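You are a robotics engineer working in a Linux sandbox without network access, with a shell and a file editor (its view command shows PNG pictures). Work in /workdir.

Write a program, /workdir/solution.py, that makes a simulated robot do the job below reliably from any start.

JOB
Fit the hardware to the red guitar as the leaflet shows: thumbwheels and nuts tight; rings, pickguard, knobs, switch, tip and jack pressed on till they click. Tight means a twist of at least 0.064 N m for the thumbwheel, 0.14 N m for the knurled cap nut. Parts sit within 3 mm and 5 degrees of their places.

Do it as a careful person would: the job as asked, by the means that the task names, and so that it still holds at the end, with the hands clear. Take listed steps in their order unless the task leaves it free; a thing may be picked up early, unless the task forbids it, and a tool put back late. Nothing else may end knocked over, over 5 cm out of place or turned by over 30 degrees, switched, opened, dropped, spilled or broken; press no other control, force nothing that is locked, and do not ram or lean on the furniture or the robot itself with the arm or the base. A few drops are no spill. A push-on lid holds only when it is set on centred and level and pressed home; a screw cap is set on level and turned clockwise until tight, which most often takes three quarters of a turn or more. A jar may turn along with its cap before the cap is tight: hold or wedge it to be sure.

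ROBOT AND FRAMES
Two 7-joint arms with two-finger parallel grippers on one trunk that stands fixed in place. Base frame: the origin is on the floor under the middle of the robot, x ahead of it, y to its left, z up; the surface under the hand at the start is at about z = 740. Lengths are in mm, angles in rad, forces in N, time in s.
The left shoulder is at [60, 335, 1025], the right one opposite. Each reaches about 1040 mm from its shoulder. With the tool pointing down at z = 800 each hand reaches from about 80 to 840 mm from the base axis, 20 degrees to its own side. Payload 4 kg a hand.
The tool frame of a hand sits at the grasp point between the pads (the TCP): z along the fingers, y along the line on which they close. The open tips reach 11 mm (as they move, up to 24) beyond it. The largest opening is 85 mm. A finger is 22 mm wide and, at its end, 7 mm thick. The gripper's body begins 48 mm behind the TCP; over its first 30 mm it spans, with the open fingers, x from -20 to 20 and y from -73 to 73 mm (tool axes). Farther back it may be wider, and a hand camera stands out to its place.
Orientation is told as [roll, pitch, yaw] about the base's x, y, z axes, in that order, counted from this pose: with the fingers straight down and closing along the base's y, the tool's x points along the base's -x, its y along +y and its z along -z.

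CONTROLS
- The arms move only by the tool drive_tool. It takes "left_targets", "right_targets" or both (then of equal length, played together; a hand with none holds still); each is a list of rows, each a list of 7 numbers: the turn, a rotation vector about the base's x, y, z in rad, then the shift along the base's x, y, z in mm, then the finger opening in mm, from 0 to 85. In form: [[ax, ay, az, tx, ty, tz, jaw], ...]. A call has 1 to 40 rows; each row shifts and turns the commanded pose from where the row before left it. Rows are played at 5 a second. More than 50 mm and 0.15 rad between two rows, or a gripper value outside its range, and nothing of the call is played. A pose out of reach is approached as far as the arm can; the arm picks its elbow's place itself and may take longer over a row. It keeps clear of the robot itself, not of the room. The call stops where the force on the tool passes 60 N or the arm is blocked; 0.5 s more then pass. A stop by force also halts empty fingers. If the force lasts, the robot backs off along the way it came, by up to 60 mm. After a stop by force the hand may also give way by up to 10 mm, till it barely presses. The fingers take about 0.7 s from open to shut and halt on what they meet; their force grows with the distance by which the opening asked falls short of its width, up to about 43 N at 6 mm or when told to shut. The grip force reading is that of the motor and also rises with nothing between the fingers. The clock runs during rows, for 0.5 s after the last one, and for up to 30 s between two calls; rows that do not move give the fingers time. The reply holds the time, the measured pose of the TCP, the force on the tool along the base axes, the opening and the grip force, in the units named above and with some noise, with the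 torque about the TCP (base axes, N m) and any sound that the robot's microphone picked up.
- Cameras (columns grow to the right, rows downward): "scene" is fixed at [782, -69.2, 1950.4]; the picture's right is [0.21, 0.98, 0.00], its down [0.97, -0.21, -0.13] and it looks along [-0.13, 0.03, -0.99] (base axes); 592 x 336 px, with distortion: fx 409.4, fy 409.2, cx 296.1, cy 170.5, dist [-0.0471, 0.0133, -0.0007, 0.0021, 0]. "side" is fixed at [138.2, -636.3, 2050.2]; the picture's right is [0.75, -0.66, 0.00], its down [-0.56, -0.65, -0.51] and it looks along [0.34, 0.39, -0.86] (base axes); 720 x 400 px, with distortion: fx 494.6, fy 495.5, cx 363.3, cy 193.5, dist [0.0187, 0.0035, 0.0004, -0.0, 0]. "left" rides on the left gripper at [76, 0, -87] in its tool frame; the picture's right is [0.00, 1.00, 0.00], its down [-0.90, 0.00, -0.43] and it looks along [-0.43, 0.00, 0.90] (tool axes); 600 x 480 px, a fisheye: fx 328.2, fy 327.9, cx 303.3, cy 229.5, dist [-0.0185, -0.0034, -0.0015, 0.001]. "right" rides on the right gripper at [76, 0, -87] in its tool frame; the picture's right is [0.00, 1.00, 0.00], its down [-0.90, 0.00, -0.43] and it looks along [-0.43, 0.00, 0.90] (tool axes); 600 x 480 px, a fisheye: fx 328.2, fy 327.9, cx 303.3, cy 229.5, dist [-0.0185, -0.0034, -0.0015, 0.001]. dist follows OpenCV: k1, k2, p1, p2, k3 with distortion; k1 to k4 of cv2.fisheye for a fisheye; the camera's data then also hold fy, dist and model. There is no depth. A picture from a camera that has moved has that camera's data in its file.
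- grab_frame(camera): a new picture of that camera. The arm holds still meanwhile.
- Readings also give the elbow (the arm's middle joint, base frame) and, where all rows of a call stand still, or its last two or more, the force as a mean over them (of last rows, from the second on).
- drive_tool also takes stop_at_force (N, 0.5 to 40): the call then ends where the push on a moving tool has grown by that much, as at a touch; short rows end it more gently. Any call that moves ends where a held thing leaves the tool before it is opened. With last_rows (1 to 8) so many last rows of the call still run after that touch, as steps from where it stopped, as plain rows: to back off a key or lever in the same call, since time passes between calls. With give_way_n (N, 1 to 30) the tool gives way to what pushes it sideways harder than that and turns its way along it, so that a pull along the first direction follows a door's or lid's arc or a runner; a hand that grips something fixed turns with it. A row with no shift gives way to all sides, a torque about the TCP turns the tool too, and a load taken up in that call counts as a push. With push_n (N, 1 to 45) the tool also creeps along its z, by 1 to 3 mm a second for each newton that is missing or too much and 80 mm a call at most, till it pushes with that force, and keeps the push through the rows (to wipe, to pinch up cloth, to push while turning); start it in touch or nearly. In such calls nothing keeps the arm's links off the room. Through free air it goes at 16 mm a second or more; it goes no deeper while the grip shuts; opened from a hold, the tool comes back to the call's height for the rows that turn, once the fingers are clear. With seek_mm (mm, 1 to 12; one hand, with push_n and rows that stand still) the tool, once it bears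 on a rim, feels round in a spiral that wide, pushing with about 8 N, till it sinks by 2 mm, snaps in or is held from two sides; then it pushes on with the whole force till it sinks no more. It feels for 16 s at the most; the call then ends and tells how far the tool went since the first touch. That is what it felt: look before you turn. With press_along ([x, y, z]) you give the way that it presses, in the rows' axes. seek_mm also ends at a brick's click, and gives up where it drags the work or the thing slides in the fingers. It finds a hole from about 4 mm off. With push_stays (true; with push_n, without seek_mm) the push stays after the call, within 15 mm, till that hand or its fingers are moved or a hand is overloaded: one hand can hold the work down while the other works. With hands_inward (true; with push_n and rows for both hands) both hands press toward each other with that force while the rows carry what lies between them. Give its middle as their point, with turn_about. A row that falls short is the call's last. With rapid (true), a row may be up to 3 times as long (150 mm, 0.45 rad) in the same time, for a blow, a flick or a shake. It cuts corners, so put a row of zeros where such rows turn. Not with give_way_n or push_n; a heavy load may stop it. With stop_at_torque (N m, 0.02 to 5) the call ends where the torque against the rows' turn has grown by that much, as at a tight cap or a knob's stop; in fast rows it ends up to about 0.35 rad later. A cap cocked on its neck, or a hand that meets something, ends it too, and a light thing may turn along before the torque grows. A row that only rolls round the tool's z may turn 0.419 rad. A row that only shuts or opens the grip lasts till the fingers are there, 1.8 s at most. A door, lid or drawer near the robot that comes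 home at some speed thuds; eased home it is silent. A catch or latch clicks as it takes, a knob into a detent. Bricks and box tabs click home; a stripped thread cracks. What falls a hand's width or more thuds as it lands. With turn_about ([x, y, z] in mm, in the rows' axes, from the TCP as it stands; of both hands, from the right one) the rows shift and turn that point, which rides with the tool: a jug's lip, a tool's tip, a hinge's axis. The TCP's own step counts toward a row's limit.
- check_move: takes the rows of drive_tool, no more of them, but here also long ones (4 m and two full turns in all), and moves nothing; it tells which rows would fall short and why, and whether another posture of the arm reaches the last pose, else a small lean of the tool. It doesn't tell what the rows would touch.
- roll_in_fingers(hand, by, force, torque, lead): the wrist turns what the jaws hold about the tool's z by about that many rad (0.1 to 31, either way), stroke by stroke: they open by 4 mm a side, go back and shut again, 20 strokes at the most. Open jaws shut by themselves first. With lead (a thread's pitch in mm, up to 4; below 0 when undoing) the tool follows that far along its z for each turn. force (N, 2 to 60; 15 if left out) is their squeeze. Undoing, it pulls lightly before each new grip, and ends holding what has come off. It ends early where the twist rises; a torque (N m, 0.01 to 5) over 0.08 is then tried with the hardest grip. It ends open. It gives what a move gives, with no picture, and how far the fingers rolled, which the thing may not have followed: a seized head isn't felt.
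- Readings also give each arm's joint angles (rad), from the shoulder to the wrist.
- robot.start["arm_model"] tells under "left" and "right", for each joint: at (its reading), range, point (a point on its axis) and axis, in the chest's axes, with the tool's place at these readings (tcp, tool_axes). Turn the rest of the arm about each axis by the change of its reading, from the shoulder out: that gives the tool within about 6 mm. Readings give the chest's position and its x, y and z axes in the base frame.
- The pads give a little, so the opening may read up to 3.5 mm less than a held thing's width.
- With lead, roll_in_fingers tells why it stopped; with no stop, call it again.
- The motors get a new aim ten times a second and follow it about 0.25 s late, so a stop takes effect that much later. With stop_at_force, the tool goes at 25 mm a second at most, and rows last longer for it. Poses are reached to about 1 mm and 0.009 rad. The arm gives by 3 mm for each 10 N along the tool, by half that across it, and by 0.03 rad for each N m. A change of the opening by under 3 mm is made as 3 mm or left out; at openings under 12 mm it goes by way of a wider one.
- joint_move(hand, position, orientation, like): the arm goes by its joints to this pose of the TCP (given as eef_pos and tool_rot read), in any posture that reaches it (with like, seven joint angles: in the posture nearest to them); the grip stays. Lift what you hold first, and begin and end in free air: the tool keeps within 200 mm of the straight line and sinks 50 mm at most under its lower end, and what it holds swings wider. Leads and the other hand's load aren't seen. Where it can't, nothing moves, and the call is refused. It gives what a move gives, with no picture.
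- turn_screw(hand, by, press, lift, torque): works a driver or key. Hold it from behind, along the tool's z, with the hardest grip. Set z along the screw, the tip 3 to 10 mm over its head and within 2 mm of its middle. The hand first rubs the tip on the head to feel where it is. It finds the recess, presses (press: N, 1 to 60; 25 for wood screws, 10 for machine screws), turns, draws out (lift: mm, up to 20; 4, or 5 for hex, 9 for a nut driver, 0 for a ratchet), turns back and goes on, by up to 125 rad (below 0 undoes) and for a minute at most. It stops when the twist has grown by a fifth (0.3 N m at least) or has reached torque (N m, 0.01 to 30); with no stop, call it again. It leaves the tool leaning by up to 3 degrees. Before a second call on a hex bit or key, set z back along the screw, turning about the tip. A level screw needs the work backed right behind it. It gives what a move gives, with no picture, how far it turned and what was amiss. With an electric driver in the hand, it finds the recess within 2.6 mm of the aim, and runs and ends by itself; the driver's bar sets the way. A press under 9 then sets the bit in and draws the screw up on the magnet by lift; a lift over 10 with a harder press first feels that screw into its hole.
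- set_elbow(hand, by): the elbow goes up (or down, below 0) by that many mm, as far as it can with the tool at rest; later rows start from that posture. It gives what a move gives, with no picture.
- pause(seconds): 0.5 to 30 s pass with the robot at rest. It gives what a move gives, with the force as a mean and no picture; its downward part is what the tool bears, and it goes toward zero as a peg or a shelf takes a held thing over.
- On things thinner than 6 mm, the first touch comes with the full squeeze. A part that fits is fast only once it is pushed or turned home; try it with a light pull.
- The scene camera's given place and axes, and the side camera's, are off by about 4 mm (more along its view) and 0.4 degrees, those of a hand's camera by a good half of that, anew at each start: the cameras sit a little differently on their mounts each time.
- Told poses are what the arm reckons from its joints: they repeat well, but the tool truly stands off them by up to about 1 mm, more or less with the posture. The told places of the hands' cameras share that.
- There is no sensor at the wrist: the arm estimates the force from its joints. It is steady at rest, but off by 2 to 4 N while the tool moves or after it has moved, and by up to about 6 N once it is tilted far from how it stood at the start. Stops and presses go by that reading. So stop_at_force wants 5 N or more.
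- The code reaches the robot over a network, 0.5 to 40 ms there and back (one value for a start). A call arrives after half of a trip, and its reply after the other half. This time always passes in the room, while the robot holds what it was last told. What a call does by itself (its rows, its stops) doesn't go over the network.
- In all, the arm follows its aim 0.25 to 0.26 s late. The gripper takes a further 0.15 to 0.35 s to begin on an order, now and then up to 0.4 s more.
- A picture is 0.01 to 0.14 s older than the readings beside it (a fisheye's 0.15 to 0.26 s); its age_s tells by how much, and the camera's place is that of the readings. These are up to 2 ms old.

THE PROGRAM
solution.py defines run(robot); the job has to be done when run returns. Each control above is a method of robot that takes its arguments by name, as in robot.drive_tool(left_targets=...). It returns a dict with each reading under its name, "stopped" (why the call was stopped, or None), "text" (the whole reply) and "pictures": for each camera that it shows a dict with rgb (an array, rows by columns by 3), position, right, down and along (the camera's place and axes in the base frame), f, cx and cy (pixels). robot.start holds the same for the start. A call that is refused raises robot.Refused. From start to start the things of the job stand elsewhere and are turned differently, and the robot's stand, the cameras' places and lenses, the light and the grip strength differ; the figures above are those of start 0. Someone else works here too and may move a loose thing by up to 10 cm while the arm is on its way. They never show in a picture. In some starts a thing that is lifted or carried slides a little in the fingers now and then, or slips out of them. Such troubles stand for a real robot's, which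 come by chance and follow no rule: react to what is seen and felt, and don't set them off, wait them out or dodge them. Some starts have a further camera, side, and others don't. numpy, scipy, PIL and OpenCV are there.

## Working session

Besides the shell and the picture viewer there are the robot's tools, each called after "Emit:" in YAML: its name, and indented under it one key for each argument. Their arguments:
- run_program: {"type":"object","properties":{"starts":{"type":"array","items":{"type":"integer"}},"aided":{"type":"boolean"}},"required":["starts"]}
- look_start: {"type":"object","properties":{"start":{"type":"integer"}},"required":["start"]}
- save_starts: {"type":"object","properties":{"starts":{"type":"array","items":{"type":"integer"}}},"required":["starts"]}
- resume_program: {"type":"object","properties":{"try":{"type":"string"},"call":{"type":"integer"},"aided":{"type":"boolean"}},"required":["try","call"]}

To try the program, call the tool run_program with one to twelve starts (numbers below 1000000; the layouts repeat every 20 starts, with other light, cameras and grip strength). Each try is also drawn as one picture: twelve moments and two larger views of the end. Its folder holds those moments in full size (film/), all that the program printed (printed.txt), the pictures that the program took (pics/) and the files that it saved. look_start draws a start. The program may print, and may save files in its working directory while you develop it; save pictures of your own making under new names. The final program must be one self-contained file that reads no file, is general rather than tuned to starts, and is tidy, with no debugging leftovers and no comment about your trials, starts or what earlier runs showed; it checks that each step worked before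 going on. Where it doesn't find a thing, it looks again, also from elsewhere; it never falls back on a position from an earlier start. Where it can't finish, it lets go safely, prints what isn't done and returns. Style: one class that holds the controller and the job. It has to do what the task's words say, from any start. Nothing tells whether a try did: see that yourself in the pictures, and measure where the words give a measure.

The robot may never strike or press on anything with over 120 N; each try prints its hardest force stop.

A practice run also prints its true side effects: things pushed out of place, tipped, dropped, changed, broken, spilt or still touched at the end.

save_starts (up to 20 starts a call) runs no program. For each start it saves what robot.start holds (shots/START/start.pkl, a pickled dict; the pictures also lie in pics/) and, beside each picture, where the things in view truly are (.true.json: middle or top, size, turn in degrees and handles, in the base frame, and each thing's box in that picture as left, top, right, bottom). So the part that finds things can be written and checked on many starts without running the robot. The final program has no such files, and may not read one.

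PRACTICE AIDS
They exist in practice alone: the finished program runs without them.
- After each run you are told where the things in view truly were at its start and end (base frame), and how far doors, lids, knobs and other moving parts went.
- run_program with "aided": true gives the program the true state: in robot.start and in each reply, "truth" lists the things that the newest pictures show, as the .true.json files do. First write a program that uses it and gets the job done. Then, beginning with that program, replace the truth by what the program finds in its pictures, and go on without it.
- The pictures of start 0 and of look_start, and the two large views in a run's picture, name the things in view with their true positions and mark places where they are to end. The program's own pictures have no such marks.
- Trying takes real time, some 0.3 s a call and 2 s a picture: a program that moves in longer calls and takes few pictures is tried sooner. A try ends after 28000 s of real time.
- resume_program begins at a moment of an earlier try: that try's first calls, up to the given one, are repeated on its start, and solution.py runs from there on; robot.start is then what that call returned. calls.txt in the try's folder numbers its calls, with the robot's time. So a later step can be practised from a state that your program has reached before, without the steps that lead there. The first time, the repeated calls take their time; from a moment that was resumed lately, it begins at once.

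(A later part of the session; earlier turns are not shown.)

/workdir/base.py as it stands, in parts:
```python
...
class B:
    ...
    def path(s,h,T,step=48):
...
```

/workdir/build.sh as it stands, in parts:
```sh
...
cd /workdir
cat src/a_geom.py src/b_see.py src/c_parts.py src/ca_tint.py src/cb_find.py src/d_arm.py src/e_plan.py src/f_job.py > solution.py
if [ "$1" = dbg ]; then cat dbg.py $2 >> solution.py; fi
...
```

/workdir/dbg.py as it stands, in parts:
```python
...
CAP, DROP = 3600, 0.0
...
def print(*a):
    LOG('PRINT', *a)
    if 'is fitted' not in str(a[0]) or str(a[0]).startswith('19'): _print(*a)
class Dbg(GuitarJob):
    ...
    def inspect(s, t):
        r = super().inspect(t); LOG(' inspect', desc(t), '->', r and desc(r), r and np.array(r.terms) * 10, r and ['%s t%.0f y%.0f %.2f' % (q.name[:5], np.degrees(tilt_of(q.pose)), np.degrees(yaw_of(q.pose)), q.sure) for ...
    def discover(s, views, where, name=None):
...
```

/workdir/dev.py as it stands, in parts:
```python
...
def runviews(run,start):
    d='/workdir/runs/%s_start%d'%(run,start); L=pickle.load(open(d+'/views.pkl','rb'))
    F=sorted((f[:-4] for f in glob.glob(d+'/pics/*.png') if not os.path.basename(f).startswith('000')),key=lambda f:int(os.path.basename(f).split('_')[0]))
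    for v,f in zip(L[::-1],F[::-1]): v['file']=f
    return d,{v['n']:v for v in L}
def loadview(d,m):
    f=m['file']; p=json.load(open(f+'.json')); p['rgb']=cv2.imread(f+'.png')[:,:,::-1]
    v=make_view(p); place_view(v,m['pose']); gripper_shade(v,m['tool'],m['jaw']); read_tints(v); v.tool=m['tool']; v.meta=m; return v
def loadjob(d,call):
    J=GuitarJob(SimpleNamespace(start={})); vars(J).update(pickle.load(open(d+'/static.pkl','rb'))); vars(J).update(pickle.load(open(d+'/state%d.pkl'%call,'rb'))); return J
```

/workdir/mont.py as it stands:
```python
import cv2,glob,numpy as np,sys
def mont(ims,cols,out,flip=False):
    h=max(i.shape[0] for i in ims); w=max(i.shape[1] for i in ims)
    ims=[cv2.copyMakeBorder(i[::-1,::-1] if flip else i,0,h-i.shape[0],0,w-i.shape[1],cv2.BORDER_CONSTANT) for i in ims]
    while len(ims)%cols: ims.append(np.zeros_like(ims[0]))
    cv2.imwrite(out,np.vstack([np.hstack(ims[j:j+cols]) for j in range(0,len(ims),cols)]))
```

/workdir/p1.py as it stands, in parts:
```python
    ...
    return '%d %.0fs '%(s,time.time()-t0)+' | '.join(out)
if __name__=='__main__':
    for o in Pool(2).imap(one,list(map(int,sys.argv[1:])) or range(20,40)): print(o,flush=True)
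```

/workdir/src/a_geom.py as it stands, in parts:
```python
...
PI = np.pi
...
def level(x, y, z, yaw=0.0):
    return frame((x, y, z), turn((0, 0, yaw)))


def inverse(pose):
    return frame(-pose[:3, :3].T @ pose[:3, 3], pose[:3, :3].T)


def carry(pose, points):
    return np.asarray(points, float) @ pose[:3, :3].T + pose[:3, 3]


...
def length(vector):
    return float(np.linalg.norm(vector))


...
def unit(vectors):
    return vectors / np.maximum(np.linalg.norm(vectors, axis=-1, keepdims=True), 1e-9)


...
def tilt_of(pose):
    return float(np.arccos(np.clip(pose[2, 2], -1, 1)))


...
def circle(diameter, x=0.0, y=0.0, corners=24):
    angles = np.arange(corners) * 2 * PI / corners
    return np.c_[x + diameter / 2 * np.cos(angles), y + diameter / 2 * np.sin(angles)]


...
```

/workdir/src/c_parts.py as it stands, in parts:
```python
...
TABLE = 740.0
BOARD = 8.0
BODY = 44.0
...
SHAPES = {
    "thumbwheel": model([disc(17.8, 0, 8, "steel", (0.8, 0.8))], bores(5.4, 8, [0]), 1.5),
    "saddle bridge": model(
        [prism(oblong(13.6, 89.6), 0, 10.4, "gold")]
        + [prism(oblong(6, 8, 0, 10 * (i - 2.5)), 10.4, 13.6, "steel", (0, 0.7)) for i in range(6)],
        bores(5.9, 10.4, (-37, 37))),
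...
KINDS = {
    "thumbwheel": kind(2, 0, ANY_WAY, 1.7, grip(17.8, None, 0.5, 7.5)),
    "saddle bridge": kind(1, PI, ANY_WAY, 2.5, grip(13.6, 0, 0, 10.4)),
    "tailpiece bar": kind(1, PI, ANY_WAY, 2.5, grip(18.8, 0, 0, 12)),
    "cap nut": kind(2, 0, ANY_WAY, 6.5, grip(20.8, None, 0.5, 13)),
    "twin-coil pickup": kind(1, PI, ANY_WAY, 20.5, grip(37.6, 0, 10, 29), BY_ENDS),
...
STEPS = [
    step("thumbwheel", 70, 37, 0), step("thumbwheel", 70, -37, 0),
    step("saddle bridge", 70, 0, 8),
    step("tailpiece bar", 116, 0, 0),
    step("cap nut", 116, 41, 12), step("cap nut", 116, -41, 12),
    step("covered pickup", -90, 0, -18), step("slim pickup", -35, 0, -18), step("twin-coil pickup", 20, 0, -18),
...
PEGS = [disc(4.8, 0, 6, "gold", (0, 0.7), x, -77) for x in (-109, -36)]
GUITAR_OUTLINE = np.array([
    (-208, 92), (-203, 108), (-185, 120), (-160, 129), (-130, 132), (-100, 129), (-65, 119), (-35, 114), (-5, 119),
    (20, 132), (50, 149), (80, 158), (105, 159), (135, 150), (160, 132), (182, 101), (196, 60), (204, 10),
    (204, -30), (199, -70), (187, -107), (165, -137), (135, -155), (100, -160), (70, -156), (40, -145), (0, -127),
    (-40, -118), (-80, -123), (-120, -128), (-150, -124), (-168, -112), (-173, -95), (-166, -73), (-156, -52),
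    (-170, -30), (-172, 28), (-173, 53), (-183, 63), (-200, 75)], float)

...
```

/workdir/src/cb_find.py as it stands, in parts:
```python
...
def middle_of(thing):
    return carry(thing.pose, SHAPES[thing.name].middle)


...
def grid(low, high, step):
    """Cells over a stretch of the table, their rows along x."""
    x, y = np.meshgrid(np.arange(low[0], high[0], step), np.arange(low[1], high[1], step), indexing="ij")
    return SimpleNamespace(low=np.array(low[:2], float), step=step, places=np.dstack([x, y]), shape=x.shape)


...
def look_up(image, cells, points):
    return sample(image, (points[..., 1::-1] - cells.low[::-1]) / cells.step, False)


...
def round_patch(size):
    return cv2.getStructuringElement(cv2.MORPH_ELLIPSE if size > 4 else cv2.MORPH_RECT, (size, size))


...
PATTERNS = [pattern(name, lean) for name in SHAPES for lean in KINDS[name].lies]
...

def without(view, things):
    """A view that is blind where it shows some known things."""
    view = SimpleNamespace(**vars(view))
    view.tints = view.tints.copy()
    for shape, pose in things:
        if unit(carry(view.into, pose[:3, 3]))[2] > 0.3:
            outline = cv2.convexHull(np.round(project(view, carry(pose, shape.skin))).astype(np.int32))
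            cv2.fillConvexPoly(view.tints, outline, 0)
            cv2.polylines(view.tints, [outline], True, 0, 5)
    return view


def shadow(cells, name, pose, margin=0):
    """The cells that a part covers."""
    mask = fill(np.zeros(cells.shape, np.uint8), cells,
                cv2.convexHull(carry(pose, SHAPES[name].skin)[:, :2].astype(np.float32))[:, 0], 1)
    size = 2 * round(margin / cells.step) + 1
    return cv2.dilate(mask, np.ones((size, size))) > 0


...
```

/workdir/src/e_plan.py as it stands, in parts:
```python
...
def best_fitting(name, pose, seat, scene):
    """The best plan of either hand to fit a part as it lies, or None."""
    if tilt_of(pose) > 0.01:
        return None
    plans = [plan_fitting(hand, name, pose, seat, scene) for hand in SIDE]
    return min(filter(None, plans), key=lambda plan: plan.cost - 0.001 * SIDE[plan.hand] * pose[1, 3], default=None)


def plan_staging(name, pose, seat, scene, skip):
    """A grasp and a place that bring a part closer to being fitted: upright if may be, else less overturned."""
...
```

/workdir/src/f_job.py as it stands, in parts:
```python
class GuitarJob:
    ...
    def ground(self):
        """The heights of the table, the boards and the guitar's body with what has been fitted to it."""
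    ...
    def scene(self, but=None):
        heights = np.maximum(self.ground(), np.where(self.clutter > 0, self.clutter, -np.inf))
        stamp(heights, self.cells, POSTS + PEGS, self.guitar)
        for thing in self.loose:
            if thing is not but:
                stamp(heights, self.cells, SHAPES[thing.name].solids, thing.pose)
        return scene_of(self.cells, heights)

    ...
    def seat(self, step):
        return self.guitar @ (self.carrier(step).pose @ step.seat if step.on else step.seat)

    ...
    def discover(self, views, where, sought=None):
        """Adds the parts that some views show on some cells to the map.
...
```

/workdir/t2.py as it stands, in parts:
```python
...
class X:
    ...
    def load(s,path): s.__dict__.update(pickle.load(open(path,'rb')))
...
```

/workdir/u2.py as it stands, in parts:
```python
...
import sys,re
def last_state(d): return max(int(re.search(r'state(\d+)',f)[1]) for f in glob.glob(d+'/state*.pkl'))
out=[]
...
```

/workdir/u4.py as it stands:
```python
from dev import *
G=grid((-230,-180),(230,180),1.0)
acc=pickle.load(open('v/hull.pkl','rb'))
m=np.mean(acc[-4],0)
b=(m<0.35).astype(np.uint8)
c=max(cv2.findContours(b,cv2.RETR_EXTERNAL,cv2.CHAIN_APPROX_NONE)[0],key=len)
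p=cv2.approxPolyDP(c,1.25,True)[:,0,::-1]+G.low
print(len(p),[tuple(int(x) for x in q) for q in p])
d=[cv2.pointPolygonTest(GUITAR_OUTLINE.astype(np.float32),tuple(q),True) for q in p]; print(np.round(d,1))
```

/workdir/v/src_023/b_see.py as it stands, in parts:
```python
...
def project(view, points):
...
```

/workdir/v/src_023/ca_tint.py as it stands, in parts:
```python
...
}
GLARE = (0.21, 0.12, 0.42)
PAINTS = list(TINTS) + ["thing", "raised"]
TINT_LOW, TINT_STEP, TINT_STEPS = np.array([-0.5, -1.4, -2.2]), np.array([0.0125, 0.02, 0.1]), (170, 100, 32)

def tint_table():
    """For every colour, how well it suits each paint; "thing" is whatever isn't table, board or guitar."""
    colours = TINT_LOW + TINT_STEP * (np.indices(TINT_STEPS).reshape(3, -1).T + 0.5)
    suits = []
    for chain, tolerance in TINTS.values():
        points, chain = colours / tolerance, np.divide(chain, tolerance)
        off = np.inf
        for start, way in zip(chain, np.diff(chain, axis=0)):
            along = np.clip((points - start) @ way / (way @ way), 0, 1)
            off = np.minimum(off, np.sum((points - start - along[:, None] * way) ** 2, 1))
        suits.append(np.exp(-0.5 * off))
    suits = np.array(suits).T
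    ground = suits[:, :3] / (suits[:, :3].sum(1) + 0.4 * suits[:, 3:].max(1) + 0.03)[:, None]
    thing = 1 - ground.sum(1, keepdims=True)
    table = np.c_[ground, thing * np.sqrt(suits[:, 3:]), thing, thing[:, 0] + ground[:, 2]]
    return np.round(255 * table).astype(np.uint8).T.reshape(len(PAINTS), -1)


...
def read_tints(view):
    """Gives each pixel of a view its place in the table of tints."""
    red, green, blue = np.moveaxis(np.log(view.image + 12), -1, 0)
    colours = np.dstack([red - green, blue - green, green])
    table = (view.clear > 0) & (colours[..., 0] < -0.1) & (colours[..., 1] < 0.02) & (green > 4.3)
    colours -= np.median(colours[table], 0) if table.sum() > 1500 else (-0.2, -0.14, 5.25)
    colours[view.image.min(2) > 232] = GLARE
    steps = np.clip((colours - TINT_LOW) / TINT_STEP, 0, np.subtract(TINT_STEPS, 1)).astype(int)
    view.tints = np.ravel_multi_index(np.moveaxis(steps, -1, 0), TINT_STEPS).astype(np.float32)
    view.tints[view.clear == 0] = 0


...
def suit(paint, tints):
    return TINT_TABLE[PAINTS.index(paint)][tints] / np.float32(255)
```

```bash
cd /workdir && python - <<'E'
import json,glob
f=sorted(glob.glob('shots/*/pics/*scene*.true.json')+glob.glob('shots/*/*scene*.true.json'))[0]
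t=json.load(open(f)); 
for q in (t['things'] if isinstance(t,dict) else t)[:30]: print({k:v for k,v in q.items() if k in('name','size')})
E
cat >> u4.py <<'E'
b2=cv2.resize(m.astype(np.float32),None,fx=4,fy=4,interpolation=cv2.INTER_LINEAR)<0.35
b2=b2.astype(np.uint8); cv2.fillPoly(b2,[np.round((np.array([(-175,-29),(-176.5,27),(-150,27),(-150,-29)])-G.low)[:,::-1]*4+1.5).astype(np.int32)],1)
b2=(cv2.GaussianBlur(b2.astype(np.float32),(0,0),10)>0.5).astype(np.uint8)
b2=cv2.erode(b2,round_patch(15))
c=max(cv2.findContours(b2,cv2.RETR_EXTERNAL,cv2.CHAIN_APPROX_NONE)[0],key=len)
p=(cv2.approxPolyDP(c,5.5,True)[:,0,::-1]-1.5)/4+G.low
print(len(p),[tuple(int(round(x)) for x in q) for q in p], p.max(0)-p.min(0))
E
python u4.py | tail -1
```

```text
{'name': 'painted guitar', 'size': [415.0, 320.0, 67.0]}
{'name': 'covered pickup', 'size': [38.0, 70.0, 30.0]}
{'name': 'twin-coil pickup', 'size': [38.0, 70.0, 30.0]}
{'name': 'slim pickup', 'size': [18.0, 70.0, 30.0]}
{'name': 'control plate', 'size': [150.0, 32.0, 33.0]}
{'name': 'saddle bridge', 'size': [14.0, 90.0, 14.0]}
{'name': 'tailpiece bar', 'size': [19.0, 106.0, 17.0]}
{'name': 'pickup ring', 'size': [47.0, 90.0, 8.0]}
{'name': 'pickup ring', 'size': [47.0, 90.0, 8.0]}
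{'name': 'control knob', 'size': [22.0, 22.0, 17.0]}
{'name': 'control knob', 'size': [22.0, 22.0, 17.0]}
{'name': 'control knob', 'size': [22.0, 22.0, 17.0]}
{'name': 'pickguard', 'size': [115.0, 50.0, 12.0]}
{'name': 'thumbwheel', 'size': [18.0, 18.0, 8.0]}
{'name': 'knurled cap nut', 'size': [21.0, 21.0, 14.0]}
{'name': 'thumbwheel', 'size': [18.0, 18.0, 8.0]}
45 [(-210, 103), (-212, 89), (-209, 78), (-201, 69), (-182, 59), (-175, 49), (-173, -28), (-165, -45), (-162, -56), (-165, -67), (-177, -88), (-177, -93), (-172, -108), (-157, -120), (-140, -125), (-120, -128), (-51, -121), (-27, -122), (-5, -129), (59, -154), (85, -160), (110, -160), (139, -154), (166, -138), (183, -118), (197, -93), (203, -69), (206, -32), (206, 5), (202, 52), (188, 94), (175, 118), (158, 138), (135, 152), (105, 160), (89, 160), (72, 158), (53, 151), (0, 123), (-29, 117), (-60, 119), (-119, 134), (-145, 134), (-180, 124), (-201, 113)] [418.   320.25]
```

```bash
cd /workdir && python - <<'E'
import re
s=open('src/c_parts.py').read()
a=s.index('GUITAR_OUTLINE = np.array(['); b=s.index('float)',a)+6
s=s[:a]+'''GUITAR_OUTLINE = np.array([
    (-172, -28), (-164, -45), (-161, -56), (-164, -67), (-176, -90), (-171, -108), (-157, -120), (-140, -125),
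    (-120, -128), (-51, -121), (-27, -122), (-5, -129), (59, -154), (85, -160), (110, -160), (139, -154), (166, -138),
    (183, -118), (196, -93), (202, -69), (205, -32), (205, 5), (201, 52), (188, 94), (175, 118), (158, 138),
    (135, 152), (105, 160), (72, 158), (53, 151), (0, 123), (-29, 117), (-60, 119), (-119, 134), (-145, 134),
    (-180, 124), (-200, 113), (-209, 103), (-210, 89), (-207, 78), (-200, 69), (-182, 59), (-174, 49)], float)'''+s[b:]
open('src/c_parts.py','w').write(s)
E
cp -r src v/src_029
grep -A22 " DROP pickup ring" runs/029_start102/dbg.txt | cut -c1-200; echo; grep -A30 " DROP covered" runs/029_start113/dbg.txt | cut -c1-200; echo; grep -A40 "^217 " runs/029_start112/dbg.txt | cut -c1-200 | tail -32
```

```text
488 1330  DROP pickup ring [580.2 342.9 833.6] [-306.7 1.8 51.1]
488 1330 PRINT The pickup ring: dropped on purpose
495 1344  search pickup ring 3
495 1344    truth [([579.0, 393.0, 760.0], 0), ([604.0, 392.0, 752.0], 0)]
499 1354  inspect pickup ring [603.8 390.9 749.8] y90 t0 s0.49 -> pickup ring [603.5 391.4 751.8] y90 t0 s0.27 [6.7 5.6 6.0 6.2 13.0] ['picku t180 y55 0.12']
499 1354  pick left pitch -0.00 cost 0.30 open 61 to seat q3 0.48
505 1365 PRINT The pickup ring: the fingers met something on their way to it
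511 1376  inspect pickup ring [603.5 391.4 751.8] y90 t0 s0.27 -> pickup ring [603.6 390.6 751.8] y-90 t0 s0.30 [7.0 5.6 6.1 6.5 13.4] ['picku t180 y-113 0.13']
511 1376  pick left pitch 0.00 cost 0.30 open 61 to seat q3 0.48
517 1387 PRINT The pickup ring: the fingers met something on their way to it
523 1398  inspect pickup ring [603.6 390.6 751.8] y-90 t0 s0.30 -> pickup ring [603.5 388.6 751.8] y90 t0 s0.28 [6.5 5.6 6.0 6.3 8.8] ['picku t180 y85 0.12']
523 1398  pick left pitch 0.00 cost 1.44 open 61.00 to [602.9 387.1 748.5] q3 0.45
529 1409 PRINT The pickup ring: the fingers met something on their way to it
533 1414    joint_move [-1.3 0.2 -0.7 1.8 0.2 1.2 2.2]
537 1438  inspect pickup ring [603.5 388.6 751.8] y90 t0 s0.28 -> pickup ring [603.6 387.9 751.8] y90 t0 s0.29 [6.6 5.6 5.9 6.4 4.8] ['picku t180 y-150 0.13']
537 1438  pick left pitch -0.00 cost 0.30 open 61 to seat q3 0.07
543 1449 PRINT The pickup ring: the fingers met something on their way to it
549 1460  inspect pickup ring [603.6 387.9 751.8] y90 t0 s0.29 -> pickup ring [603.6 386.2 751.8] y90 t0 s0.30 [6.9 5.7 6.0 6.5 9.7] ['picku t180 y-80 0.13']
549 1460  pick left pitch -0.00 cost 0.30 open 61 to seat q3 0.08
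555 1469 PRINT The pickup ring: the fingers met something on their way to it
561 1480  inspect pickup ring [603.6 386.2 751.8] y90 t0 s0.30 -> pickup ring [603.4 384.9 751.8] y91 t0 s0.28 [6.6 5.5 6.2 6.0 9.4] ['picku t180 y-83 0.13']
561 1480  pick left pitch 0.00 cost 1.64 open 55.00 to [602.9 387.1 748.5] q3 0.09
567 1491 PRINT The pickup ring: the fingers met something on their way to it

498 1381  DROP covered pickup [440.2 246.7 842.4] [-195.0 -19.5 58.7]
498 1381 PRINT The covered pickup: dropped on purpose
505 1395    joint_move [-1.3 0.2 -0.7 1.8 0.1 1.2 2.2]
507 1401  search covered pickup 3
507 1401    truth [([389.0, 269.0, 764.0], 94)]
507 1401    new covered pickup [388.8 268.4 763.2] y-154 t93 s0.18
513 1412  inspect covered pickup [388.8 268.4 763.2] y-154 t93 s0.18 -> covered pickup [388.5 269.0 762.8] y-155 t90 s0.16 [5.1 6.6 6.0 -10.0 3.5] ['cover t87 y39 0.12']
513 1412  pick right pitch 37.50 cost 3.79 open 85 to [277.6 201.4 740.0] q3 -1.05
520 1434 PRINT The covered pickup: the fingers met something on their way to it
523 1439    joint_move [-1.3 0.2 -0.7 1.8 0.1 1.2 2.2]
529 1452  inspect covered pickup [388.5 269.0 762.8] y-155 t90 s0.16 -> covered pickup [388.8 268.8 762.9] y-155 t90 s0.17 [5.3 6.6 6.1 -10.0 1.3] ['cover t88 y40 0.13']
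529 1452  pick right pitch 45.00 cost 4.11 open 85 to [277.6 201.4 740.0] q3 -0.66
531 1458    joint_move [-1.3 0.2 -0.7 1.8 0.1 1.2 2.2]
537 1473 PRINT The covered pickup: the fingers met something on their way to it
545 1489  inspect covered pickup [388.8 268.8 762.9] y-155 t90 s0.17 -> covered pickup [388.4 268.7 762.9] y-155 t90 s0.16 [5.0 6.7 6.0 -10.0 0.0] ['cover t89 y39 0.12']
545 1489  pick right pitch -45.00 cost 4.17 open 85 to [277.6 201.4 740.0] q3 -0.67
547 1495    joint_move [-1.3 0.2 -0.7 1.8 0.1 1.2 2.2]
553 1513 PRINT The covered pickup: the fingers met something on their way to it
556 1519    joint_move [-1.3 0.2 -0.7 1.8 0.2 1.1 2.2]
562 1534  inspect covered pickup [388.4 268.7 762.9] y-155 t90 s0.16 -> covered pickup [388.5 268.9 762.9] y-155 t90 s0.16 [5.0 6.7 6.1 -10.0 0.0] ['cover t87 y40 0.12']
562 1534  pick right pitch 37.50 cost 4.27 open 85 to [277.6 201.4 740.0] q3 -0.69
564 1540    joint_move [-1.3 0.2 -0.7 1.8 0.2 1.2 2.2]
570 1554 PRINT The covered pickup: the fingers met something on their way to it
578 1571  inspect covered pickup [388.5 268.9 762.9] y-155 t90 s0.16 -> covered pickup [388.6 268.9 762.9] y-155 t90 s0.18 [5.4 6.7 6.3 -10.0 2.8] ['cover t87 y40 0.13']
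578 1571  pick right pitch 37.50 cost 4.42 open 85 to [277.6 201.4 740.0] q3 -0.59
580 1577    joint_move [-1.3 0.2 -0.7 1.8 0.2 1.2 2.2]
586 1592 PRINT The covered pickup: the fingers met something on their way to it
594 1609  inspect covered pickup [388.6 268.9 762.9] y-155 t90 s0.18 -> covered pickup [388.5 268.7 762.9] y-155 t90 s0.17 [5.3 6.7 5.9 -10.0 1.1] ['cover t87 y40 0.13']
594 1609  pick right pitch 45.00 cost 4.71 open 85 to [277.6 201.4 740.0] q3 -0.42
596 1615    joint_move [-1.2 0.2 -0.7 1.8 0.1 1.1 2.2]
602 1630 PRINT The covered pickup: the fingers met something on their way to it

238 580    guitar 0.62 [-0.1 0.0 -0.1]
240 581    load slid 0.20 0.55 [-0.2 0.0 0.1] [0.1 -0.2 -0.0]
240 581    guitar 0.62 [0.1 -0.2 0.2]
243 585    push 6  [116.0 41.1 18.1] [1.4, 1.2, 4.5]
245 586    rolled 16.75 6 by 25.00 [116.3 41.3 45.7] [0.9, 1.4, 1.1]
247 650    rolled 15.71 6 by 25.00 [116.9 41.2 43.6] [0.7, 1.6, 3.2]
249 722    stopped the twist at the wrist rose to the torque asked for
249 722    rolled 5.62 4 by 11.60 [116.9 41.2 44.1] [-0.5, 1.2, 1.0]
251 762    stopped the twist at the wrist rose to the torque asked for
251 762    rolled 0.04 2 by 6.00 [116.3 40.9 43.3] [1.2, 1.4, -0.3]
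254 777    guitar 0.60 [0.0 -0.9 -0.1]
254 777    confirm 0.47 [0.1 -0.1 -0.0] 0.00
254 777 PRINT 5 of 19: the cap nut is fitted
254 777 == STEP 6 cap nut cpu 35.42
261 787  inspect cap nut [594.8 -447.8 754.2] y0 t1 s0.43 -> cap nut [593.4 -447.9 755.0] y-2 t0 s0.41 [6.2 8.0 8.3 -10.0 2.5] ['cap n t179 y164 0.18']
261 787  pick right pitch -0.00 cost 0.00 open 34.80 to seat q3 -0.17
268 798    width 20.80 held [-0.0 -0.0 31.1]
273 804    load slid 0.15 0.58 [-0.0 0.1 0.1] [0.1 -0.1 0.0]
273 804    guitar 0.59 [-0.1 0.6 0.0]
275 805    load slid 0.24 0.57 [0.2 -0.0 0.1] [0.1 -0.3 -0.0]
275 805    guitar 0.59 [-0.0 0.0 0.1]
278 810    push 6  [115.6 -40.9 18.2] [-0.4, 2.4, 4.0]
280 811    stopped the grip shut on nothing
280 811    rolled 4.54 2 by 25.00 [112.6 -36.7 52.2] [2.6, 0.1, 0.9]
282 838    confirm
282 838 PRINT The cap nut: it did not come fast
286 846  inspect cap nut [493.9 -161.9 809.0] y49 t0 s1.00 -> None None None
292 860  search cap nut 3
292 860    truth [([497.0, -141.0, 794.0], 86)]
292 860    new cap nut [500.1 -145.7 806.1] y1 t90 s0.12
296 871  inspect cap nut [500.1 -145.7 806.1] y1 t90 s0.12 -> cap nut [499.5 -145.2 801.9] y42 t90 s0.06 [3.8 5.2 3.8 -10.0 0.0] ['cap n t91 y-178 0.06']
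296 871 PRINT The cap nut: the hands can't get at it
```

```bash
cd /workdir && cat > u5.py <<'E'
"""offline coverage of the rescue planner: random flat rests near obstacles. usage: u5.py seed count"""
from dev import *
import sys,re,time
cv2.setNumThreads(1)
def states(d):
    out={}
    for f in glob.glob(d+'/state*.pkl'):
        n=int(re.search(r'state(\d+)',f)[1]); k=len(pickle.load(open(f,'rb'))['fitted'])
        if k not in out or n<out[k]: out[k]=n
    return out
DIRS=['/workdir/runs/022_start%d'%s for s in (21,22,23,24,25,26,27,28,29,30)]+['/workdir/runs/023_start%d'%s for s in (51,56,57,59)]
def case(seed):
    rng=np.random.default_rng(seed)
    d=DIRS[rng.integers(len(DIRS))]; S=states(d); k=rng.integers(19)
    J=loadjob(d,S[k]); step=STEPS[k]; name=step.name
    for t in J.loose: t.first=False
    mine=[t for t in J.loose if t.name==name]
    if not mine: return None
    t=mine[0]; sc=J.scene(t); seat=J.seat(step); a=middle_of(t)[:2]; b=seat[:2,3]
    lies=KINDS[name].lies; small=SHAPES[name].radius<30 or ('pickup' in name and 'ring' not in name)
    for _ in range(300):
        lean=lies[rng.integers(len(lies))] if small and rng.random()<0.5 else 0
        rest=[p for p in PATTERNS if p.name==name][lies.index(lean)].rest
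        xy=a+(b-a)*rng.uniform(0,1)+rng.normal(0,30,2); yaw=rng.uniform(0,2*PI)
        z=look_up(sc.heights,sc.cells,np.r_[xy,0][None])[0]
        if z not in (TABLE,TABLE+BOARD,TABLE+BODY): continue
        def ok(xy):
            P=level(*xy,z,yaw)@rest; sk=carry(P,SHAPES[name].skin); h=look_up(sc.heights,sc.cells,sk)
            return (h<=sk[:,2]+0.3).all() and look_up(sc.heights,sc.cells,np.r_[xy,0][None])[0]==z and (h==z).mean()>0.6
        if not ok(xy): continue
        w=unit(b-xy); n=0
        if rng.random()<0.5:
            while n<40 and ok(xy+w): xy=xy+w; n+=1
        t.pose=level(*xy,z,yaw)@rest
        return J,t,step,d
    return None
def flatten(J,t): return '%s t%.0f at %s'%(t.name,np.degrees(tilt_of(t.pose)),carry(inverse(J.guitar),middle_of(t)).round())
def draw_case(J,t,extra=None):
    sc=J.scene(t); m=middle_of(t); G=grid(m[:2]-100,m[:2]+100,1.0); P=np.dstack([G.places,np.zeros(G.shape)])
    h=look_up(np.maximum(sc.heights,735),sc.cells,P)
    im=cv2.applyColorMap(np.clip((h-735)*3,0,255).astype(np.uint8),cv2.COLORMAP_VIRIDIS)
    for pose,col in ((t.pose,(0,0,255)),)+(((extra,(255,255,255)),) if extra is not None else ()):
        for p in carry(pose,SHAPES[t.name].skin):
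            u=(p[:2]-G.low); cv2.circle(im,(int(u[1]),int(u[0])),0,col,-1)
    cv2.putText(im,'%s t%.0f'%(t.name[:12],np.degrees(tilt_of(t.pose))),(2,12),0,0.4,(255,255,255))
    return im
if __name__=='__main__':
    s0,n=int(sys.argv[1]),int(sys.argv[2]); bad=[]; tot=0
    for seed in range(s0,s0+n):
        c=case(seed)
        if not c: continue
        J,t,step,d=c; sc,seat=J.scene(t),J.seat(step); tot+=1
        if not (best_fitting(t.name,t.pose,seat,sc) or plan_staging(t.name,t.pose,seat,sc,0)):
            bad.append(seed); print(seed,d[-2:],flatten(J,t),flush=True)
    print(len(bad),'of',tot,bad)
E
(OMP_NUM_THREADS=1 timeout 550 python u5.py 0 200 > v/u5a.txt 2>&1 &) ; OMP_NUM_THREADS=1 timeout 550 python u5.py 200 200 > v/u5b.txt 2>&1; sleep 20; cat v/u5a.txt v/u5b.txt
```

```text
3 56 thumbwheel t0 at [214. -45. -40.]
30 22 cap nut t90 at [105.  66.  10.]
52 59 pickguard t0 at [-214.  -24.  -37.]
73 56 pickup ring t0 at [-370.   96.  -31.]
168 26 cap nut t90 at [139.   3.  10.]
177 30 pickup ring t0 at [-207.  -14.  -40.]
6 of 195 [3, 30, 52, 73, 168, 177]
227 26 pickup ring t0 at [-232.  185.  -39.]
232 30 pickguard t0 at [-319.   50.  -32.]
252 56 pickup ring t0 at [-462.  196.  -40.]
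295 23 saddle bridge t0 at [355. -40. -29.]
323 56 cap nut t0 at [ 95. -18.   7.]
332 26 saddle bridge t0 at [128. -44.   6.]
355 27 tailpiece bar t0 at [130.  37.   9.]
374 51 saddle bridge t0 at [61. 50.  7.]
379 30 pickguard t0 at [-319.   76.  -32.]
9 of 197 [227, 232, 252, 295, 323, 332, 355, 374, 379]
```

```bash
cd /workdir && cat > u6.py <<'E'
"""offline replay of search_near after drops. usage: u6.py part nparts [filter]"""
from dev import *
import sys,re,time
cv2.setNumThreads(1)
def searches(run):
    for d in sorted(glob.glob('/workdir/runs/%s_start*'%run)):
        L=open(d+'/dbg.txt').read().split('\n'); state=None; picked=[]; armed=False
        for i,l in enumerate(L):
            if '== STEP' in l: state=int(l.split()[0]); picked=[]
            m=re.search(r' inspect (.*?) \[(.*?)\]',l)
            if m: picked.append(np.array(m[2].split(),float))
            if ' DROP ' in l or 'slipped out' in l or 'not come fast' in l or 'left the tool; the com' in l: armed=True
            m=re.search(r' search (.*) 3$',l)
            if m and armed:
                armed=False
                tr=eval(L[i+1].split('truth')[1]) if 'truth' in L[i+1] else []
                yield d,state,int(l.split()[0]),m[1],list(picked),tr
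def setup(d,state,n,name,picked):
    J=loadjob(d,state); s=int(d.split('start')[1]); _,V=runviews(os.path.basename(d)[:3],s)
    for t in J.loose: t.first=False
    J.loose=[t for t in J.loose if not (t.name==name and any(length(middle_of(t)-p)<6 for p in picked))]
    ms=[V[k] for k in sorted(V) if k<=n][-3:]; J.guitar=ms[-1]['guitar']
    views=[loadview(d,m) for m in ms]
    return J,views
def centre(views):
    A=0;b=0
    for v in views:
        w=v.pose[:3,2]; M=np.eye(3)-np.outer(w,w); A=A+M; b=b+M@v.pose[:3,3]
    return np.linalg.solve(A,b)
if __name__=='__main__':
    k,K=int(sys.argv[1]),int(sys.argv[2]); ok=tot=0
    C=[c for r in os.environ.get('RUNS','029').split(',') for c in searches(r)]
    for d,state,n,name,picked,tr in C[k::K]:
        tag='%s/%d'%(d[-3:],n)
        if len(sys.argv)>3 and not re.search(sys.argv[3],tag): continue
        J,views=setup(d,state,n,name,picked); old=list(J.loose)
        known=[middle_of(t) for t in old if t.name==name]+[carry(J.guitar@p.pose,SHAPES[name].middle) for p in J.fitted if p.name==name]
        tr=[(np.array(c),t) for c,t in tr if c and all(length(np.array(c)-q)>6 for q in known)]
        drop=[l for l in open(d+'/dbg.txt') if ' DROP ' in l and 0<n-int(l.split()[0])<14]
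        mid=np.array(re.search(r'\[(.*?)\]',drop[-1])[1].split(),float) if drop else picked[-1] if tr==[] else tr[0][0]
        t0=time.time(); J.discover(views,np.linalg.norm(J.cells.places-mid[:2],axis=2)<170,name)
        new=sorted((t for t in J.loose if not any(t is o for o in old)),key=lambda t:(t.name!=name,-t.sure))
        e=min([length(middle_of(new[0])-c) for c,_ in tr],default=-1) if new and new[0].name==name else 99
        tot+=1; ok+=e<6
        print(tag,name[:9],'OK ' if 0<=e<6 else '?? ' if e<0 else 'BAD',[(c.tolist(),t) for c,t in tr] if not 0<=e<6 else 't%d'%tr[0][1],'|',' '.join('%s%s t%.0f s%.2f;'%('' if t.name==name else t.name[:6],middle_of(t).round().astype(int) if j or e>=6 or e<0 else '',np.degrees(tilt_of(t.pose)),t.sure) for j,t in enumerate(new[:4])),'%.0fs'%(time.time()-t0),flush=True)
    print(ok,'of',tot)
E
cat > both.sh <<'E'
#!/bin/bash
# both.sh script [args]: runs two halves
export OMP_NUM_THREADS=1 OPENBLAS_NUM_THREADS=1
s=$1; shift
timeout 560 python $s 0 2 "$@" > v/h0.txt 2>&1 & timeout 560 python $s 1 2 "$@" > v/h1.txt 2>&1; wait; cat v/h0.txt v/h1.txt | sort | cut -c1-${W:-200}
E
chmod +x both.sh; ./both.sh u6.py
```

```text
100/133 saddle br OK  t0 |  t1 s0.39; 2s
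100/231 cap nut OK  t0 |  t1 s0.38; 1s
100/290 cap nut ??  [] | [ 658 -280  751] t88 s0.15; 1s
100/442 twin-coil OK  t0 |  t0 s0.77; [676 -76 794] t10 s0.15; [ 567 -141  804] t82 s0.10; 2s
101/410 pickup ri BAD [([469.0, -85.0, 800.0], 0)] |  2s
101/66 thumbwhee OK  t0 |  t0 s0.49; [ 447 -206  788] t0 s0.05; 1s
102/237 cap nut ??  [] | [ 666 -122  790] t1 s0.29; [597  85 794] t64 s0.05; 2s
102/291 cap nut OK  t0 |  t0 s0.19; [523  72 794] t90 s0.04; 3s
102/386 slim pick OK  t90 |  t91 s0.25; 2s
102/450 twin-coil OK  t0 |  t1 s0.49; 1s
102/495 pickup ri BAD [([579.0, 393.0, 760.0], 0)] |  2s
102/65 thumbwhee OK  t0 |  t1 s0.56; 1s
103/100 thumbwhee OK  t0 |  t0 s0.46; 1s
103/155 saddle br OK  t0 |  t3 s0.49; 1s
103/441 twin-coil BAD [([604.0, 140.0, 811.0], 0)] | [634  12 791] t90 s0.25; [595 167 803] t88 s0.08; [608 148 816] t89 s0.07; [530 -37 802] t91 s0.04; 2s
104/1041 switch ??  [] | [ 476 -220  758] t66 s0.30; 1s
104/150 saddle br OK  t0 |  t0 s0.49; 3s
104/356 slim pick BAD [([603.0, 70.0, 811.0], 0)] | [611  69 811] t1 s0.12; 2s
104/63 thumbwhee OK  t0 |  t1 s0.65; 1s
104/803 control k OK  t180 |  t178 s0.24; 1s
104/910 control k OK  t0 |  t1 s0.55; 1s
104/965 jack ??  [] | [ 654 -231  752] t66 s0.17; [589 -62 815] t70 s0.08; 2s
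105/124 thumbwhee OK  t0 |  t0 s0.71; 2s
105/317 covered p OK  t62 |  t64 s0.26; 2s
105/380 slim pick BAD [([568.0, 163.0, 799.0], 0)] | [568 157 804] t91 s0.22; 2s
105/468 pickup ri OK  t0 |  t0 s0.47; 1s
105/66 thumbwhee OK  t0 |  t0 s0.60; 1s
106/176 tailpiece OK  t0 |  t1 s0.22; 1s
107/540 pickup ri OK  t0 |  t0 s0.49; 0s
107/668 control p BAD [([598.0, 159.0, 813.0], 0)] |  2s
107/749 control k OK  t19 |  t15 s0.44; 1s
107/861 control k OK  t0 |  t0 s0.54; 1s
112/132 saddle br OK  t0 |  t3 s0.31; 3s
112/206 cap nut ??  [] | [ 551 -225  790] t1 s0.28; 2s
112/224 cap nut ??  [] | [ 552 -225  790] t1 s0.31; [511 -94 790] t0 s0.06; 2s
112/292 cap nut BAD [([497.0, -141.0, 794.0], 86)] | [ 500 -146  806] t90 s0.12; 2s
113/134 thumbwhee OK  t90 |  t91 s0.23; 1s
113/347 tailpiece OK  t0 |  t1 s0.48; 3s
113/428 cap nut OK  t0 |  t1 s0.31; 2s
113/451 cap nut OK  t0 |  t1 s0.24; 1s
113/507 covered p OK  t94 |  t93 s0.18; 2s
113/821 pickup ri BAD [([446.0, 255.0, 748.0], 10)] |  1s
114/66 thumbwhee BAD [([657.0, -274.0, 744.0], 0)] |  1s
119/132 saddle br BAD [([429.0, -1.0, 803.0], 17)] | [426   0 794] t171 s0.06; 3s
119/230 cap nut ??  [] | [ 497 -161  753] t1 s0.33; 1s
119/290 cap nut BAD [([409.0, -37.0, 791.0], 0)] | [410 -34 797] t51 s0.16; 2s
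119/417 twin-coil BAD [([344.0, 494.0, 19.0], 90)] |  1s
14 of 23
21 of 24
```

```bash
cd /workdir && python - <<'E'
s=open('src/ca_tint.py').read()
s=s.replace('''GLARE = (0.21, 0.12, 0.42)
''','''GLARE = (0.21, 0.12, 0.42)
KNOWN = 1  # the place in the table of tints that speaks neither for nor against any paint
''')
s=s.replace('''    table = np.c_[ground, thing * np.sqrt(suits[:, 3:]), thing, thing[:, 0] + ground[:, 2]]
''','''    table = np.c_[ground, thing * np.sqrt(suits[:, 3:]), thing, thing[:, 0] + ground[:, 2]]
    table[KNOWN] = 0.4
''')
s=s.replace('''    view.tints = np.ravel_multi_index(np.moveaxis(steps, -1, 0), TINT_STEPS).astype(np.float32)
''','''    view.tints = np.ravel_multi_index(np.moveaxis(steps, -1, 0), TINT_STEPS).astype(np.float32)
''')
open('src/ca_tint.py','w').write(s)

s=open('src/cb_find.py').read()
a=s.index('def without(view'); b=s.index('def shadow(')
s=s[:a]+'''def explained(view, things, name):
    """A view that says nothing where it shows some known things, unless a named part's colour lies over them."""
    view, seen = SimpleNamespace(**vars(view)), view.tints.astype(int)
    view.tints = view.tints.copy()
    for shape, pose in things:
        if unit(carry(view.into, carry(pose, shape.middle)))[2] > 0.3:
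            outline = cv2.convexHull(np.round(project(view, carry(pose, shape.skin))).astype(np.int32))
            mask = cv2.polylines(cv2.fillConvexPoly(np.zeros_like(view.clear), outline, 1), [outline], True, 1, 5)
            inside = np.flatnonzero(mask * seen)
            tints = seen.take(inside)
            own = np.max([suit(solid.paint, tints) for solid in shape.solids + shape.marks], 0)
            view.tints.put(inside[suit(SHAPES[name].paint, tints) < own + 0.3], KNOWN)
    return view


'''+s[b:]
open('src/cb_find.py','w').write(s)
E
grep -n "def bounded" -A5 src/a_geom.py; python - <<'E'
import sys; sys.path.insert(0,'/workdir')
import os; os.chdir('/workdir')
from dev import *
for p in PATTERNS: print(p.name,len(p.yaws),len(p.paints),round(p.area),PAINTS[np.bincount(p.paints).argmax()],p.layer, SHAPES[p.name].solids[0].paint)
E
```

```text
173:def bounded(solids, marks, edges, skin):
174-    middle = (edges[:, :3].min(0) + edges[:, :3].max(0)) / 2
175-    return SimpleNamespace(solids=solids, marks=marks, edges=edges, skin=skin, middle=middle,
176-                           radius=np.linalg.norm(skin - middle, axis=1).max())
177-
178-
thumbwheel 1 112 252 steel 0 steel
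thumbwheel 22 72 162 steel 1 steel
thumbwheel 1 112 252 steel 0 steel
saddle bridge 21 120 1080 gold 0 gold
saddle bridge 41 136 1224 gold 1 gold
saddle bridge 21 150 1350 gold 1 gold
tailpiece bar 24 245 2205 gold 1 gold
tailpiece bar 49 159 1431 gold 1 gold
tailpiece bar 24 245 2205 gold 1 gold
cap nut 1 152 342 gold 1 gold
cap nut 22 140 315 gold 1 gold
cap nut 1 152 342 gold 1 gold
twin-coil pickup 19 299 2691 black 1 black
twin-coil pickup 37 241 2169 black 1 black
twin-coil pickup 19 299 2691 black 1 black
slim pickup 17 138 1242 cream 1 cream
slim pickup 35 230 2070 cream 1 cream
slim pickup 17 138 1242 cream 1 cream
covered pickup 19 299 2691 gold 1 gold
covered pickup 37 241 2169 gold 1 gold
covered pickup 19 299 2691 gold 1 gold
pickup ring 23 167 1503 cream 0 cream
pickup ring 23 167 1503 cream 0 cream
pickguard 56 542 4878 cream 0 cream
pickguard 56 547 4923 cream 0 cream
control plate 68 530 4770 gold 1 gold
control knob 1 162 364 black 1 black
control knob 22 163 367 black 1 black
control knob 1 162 364 black 1 black
jack 1 305 686 gold 1 mirror
jack 22 284 639 gold 1 mirror
jack 22 302 680 mirror 1 mirror
jack 1 305 686 gold 1 mirror
switch 1 396 891 cream 1 mirror
switch 22 347 781 cream 1 mirror
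switch 22 366 824 mirror 1 mirror
switch tip 1 54 122 orange 1 orange
switch tip 22 117 263 orange 0 orange
switch tip 1 54 122 orange 1 orange
```

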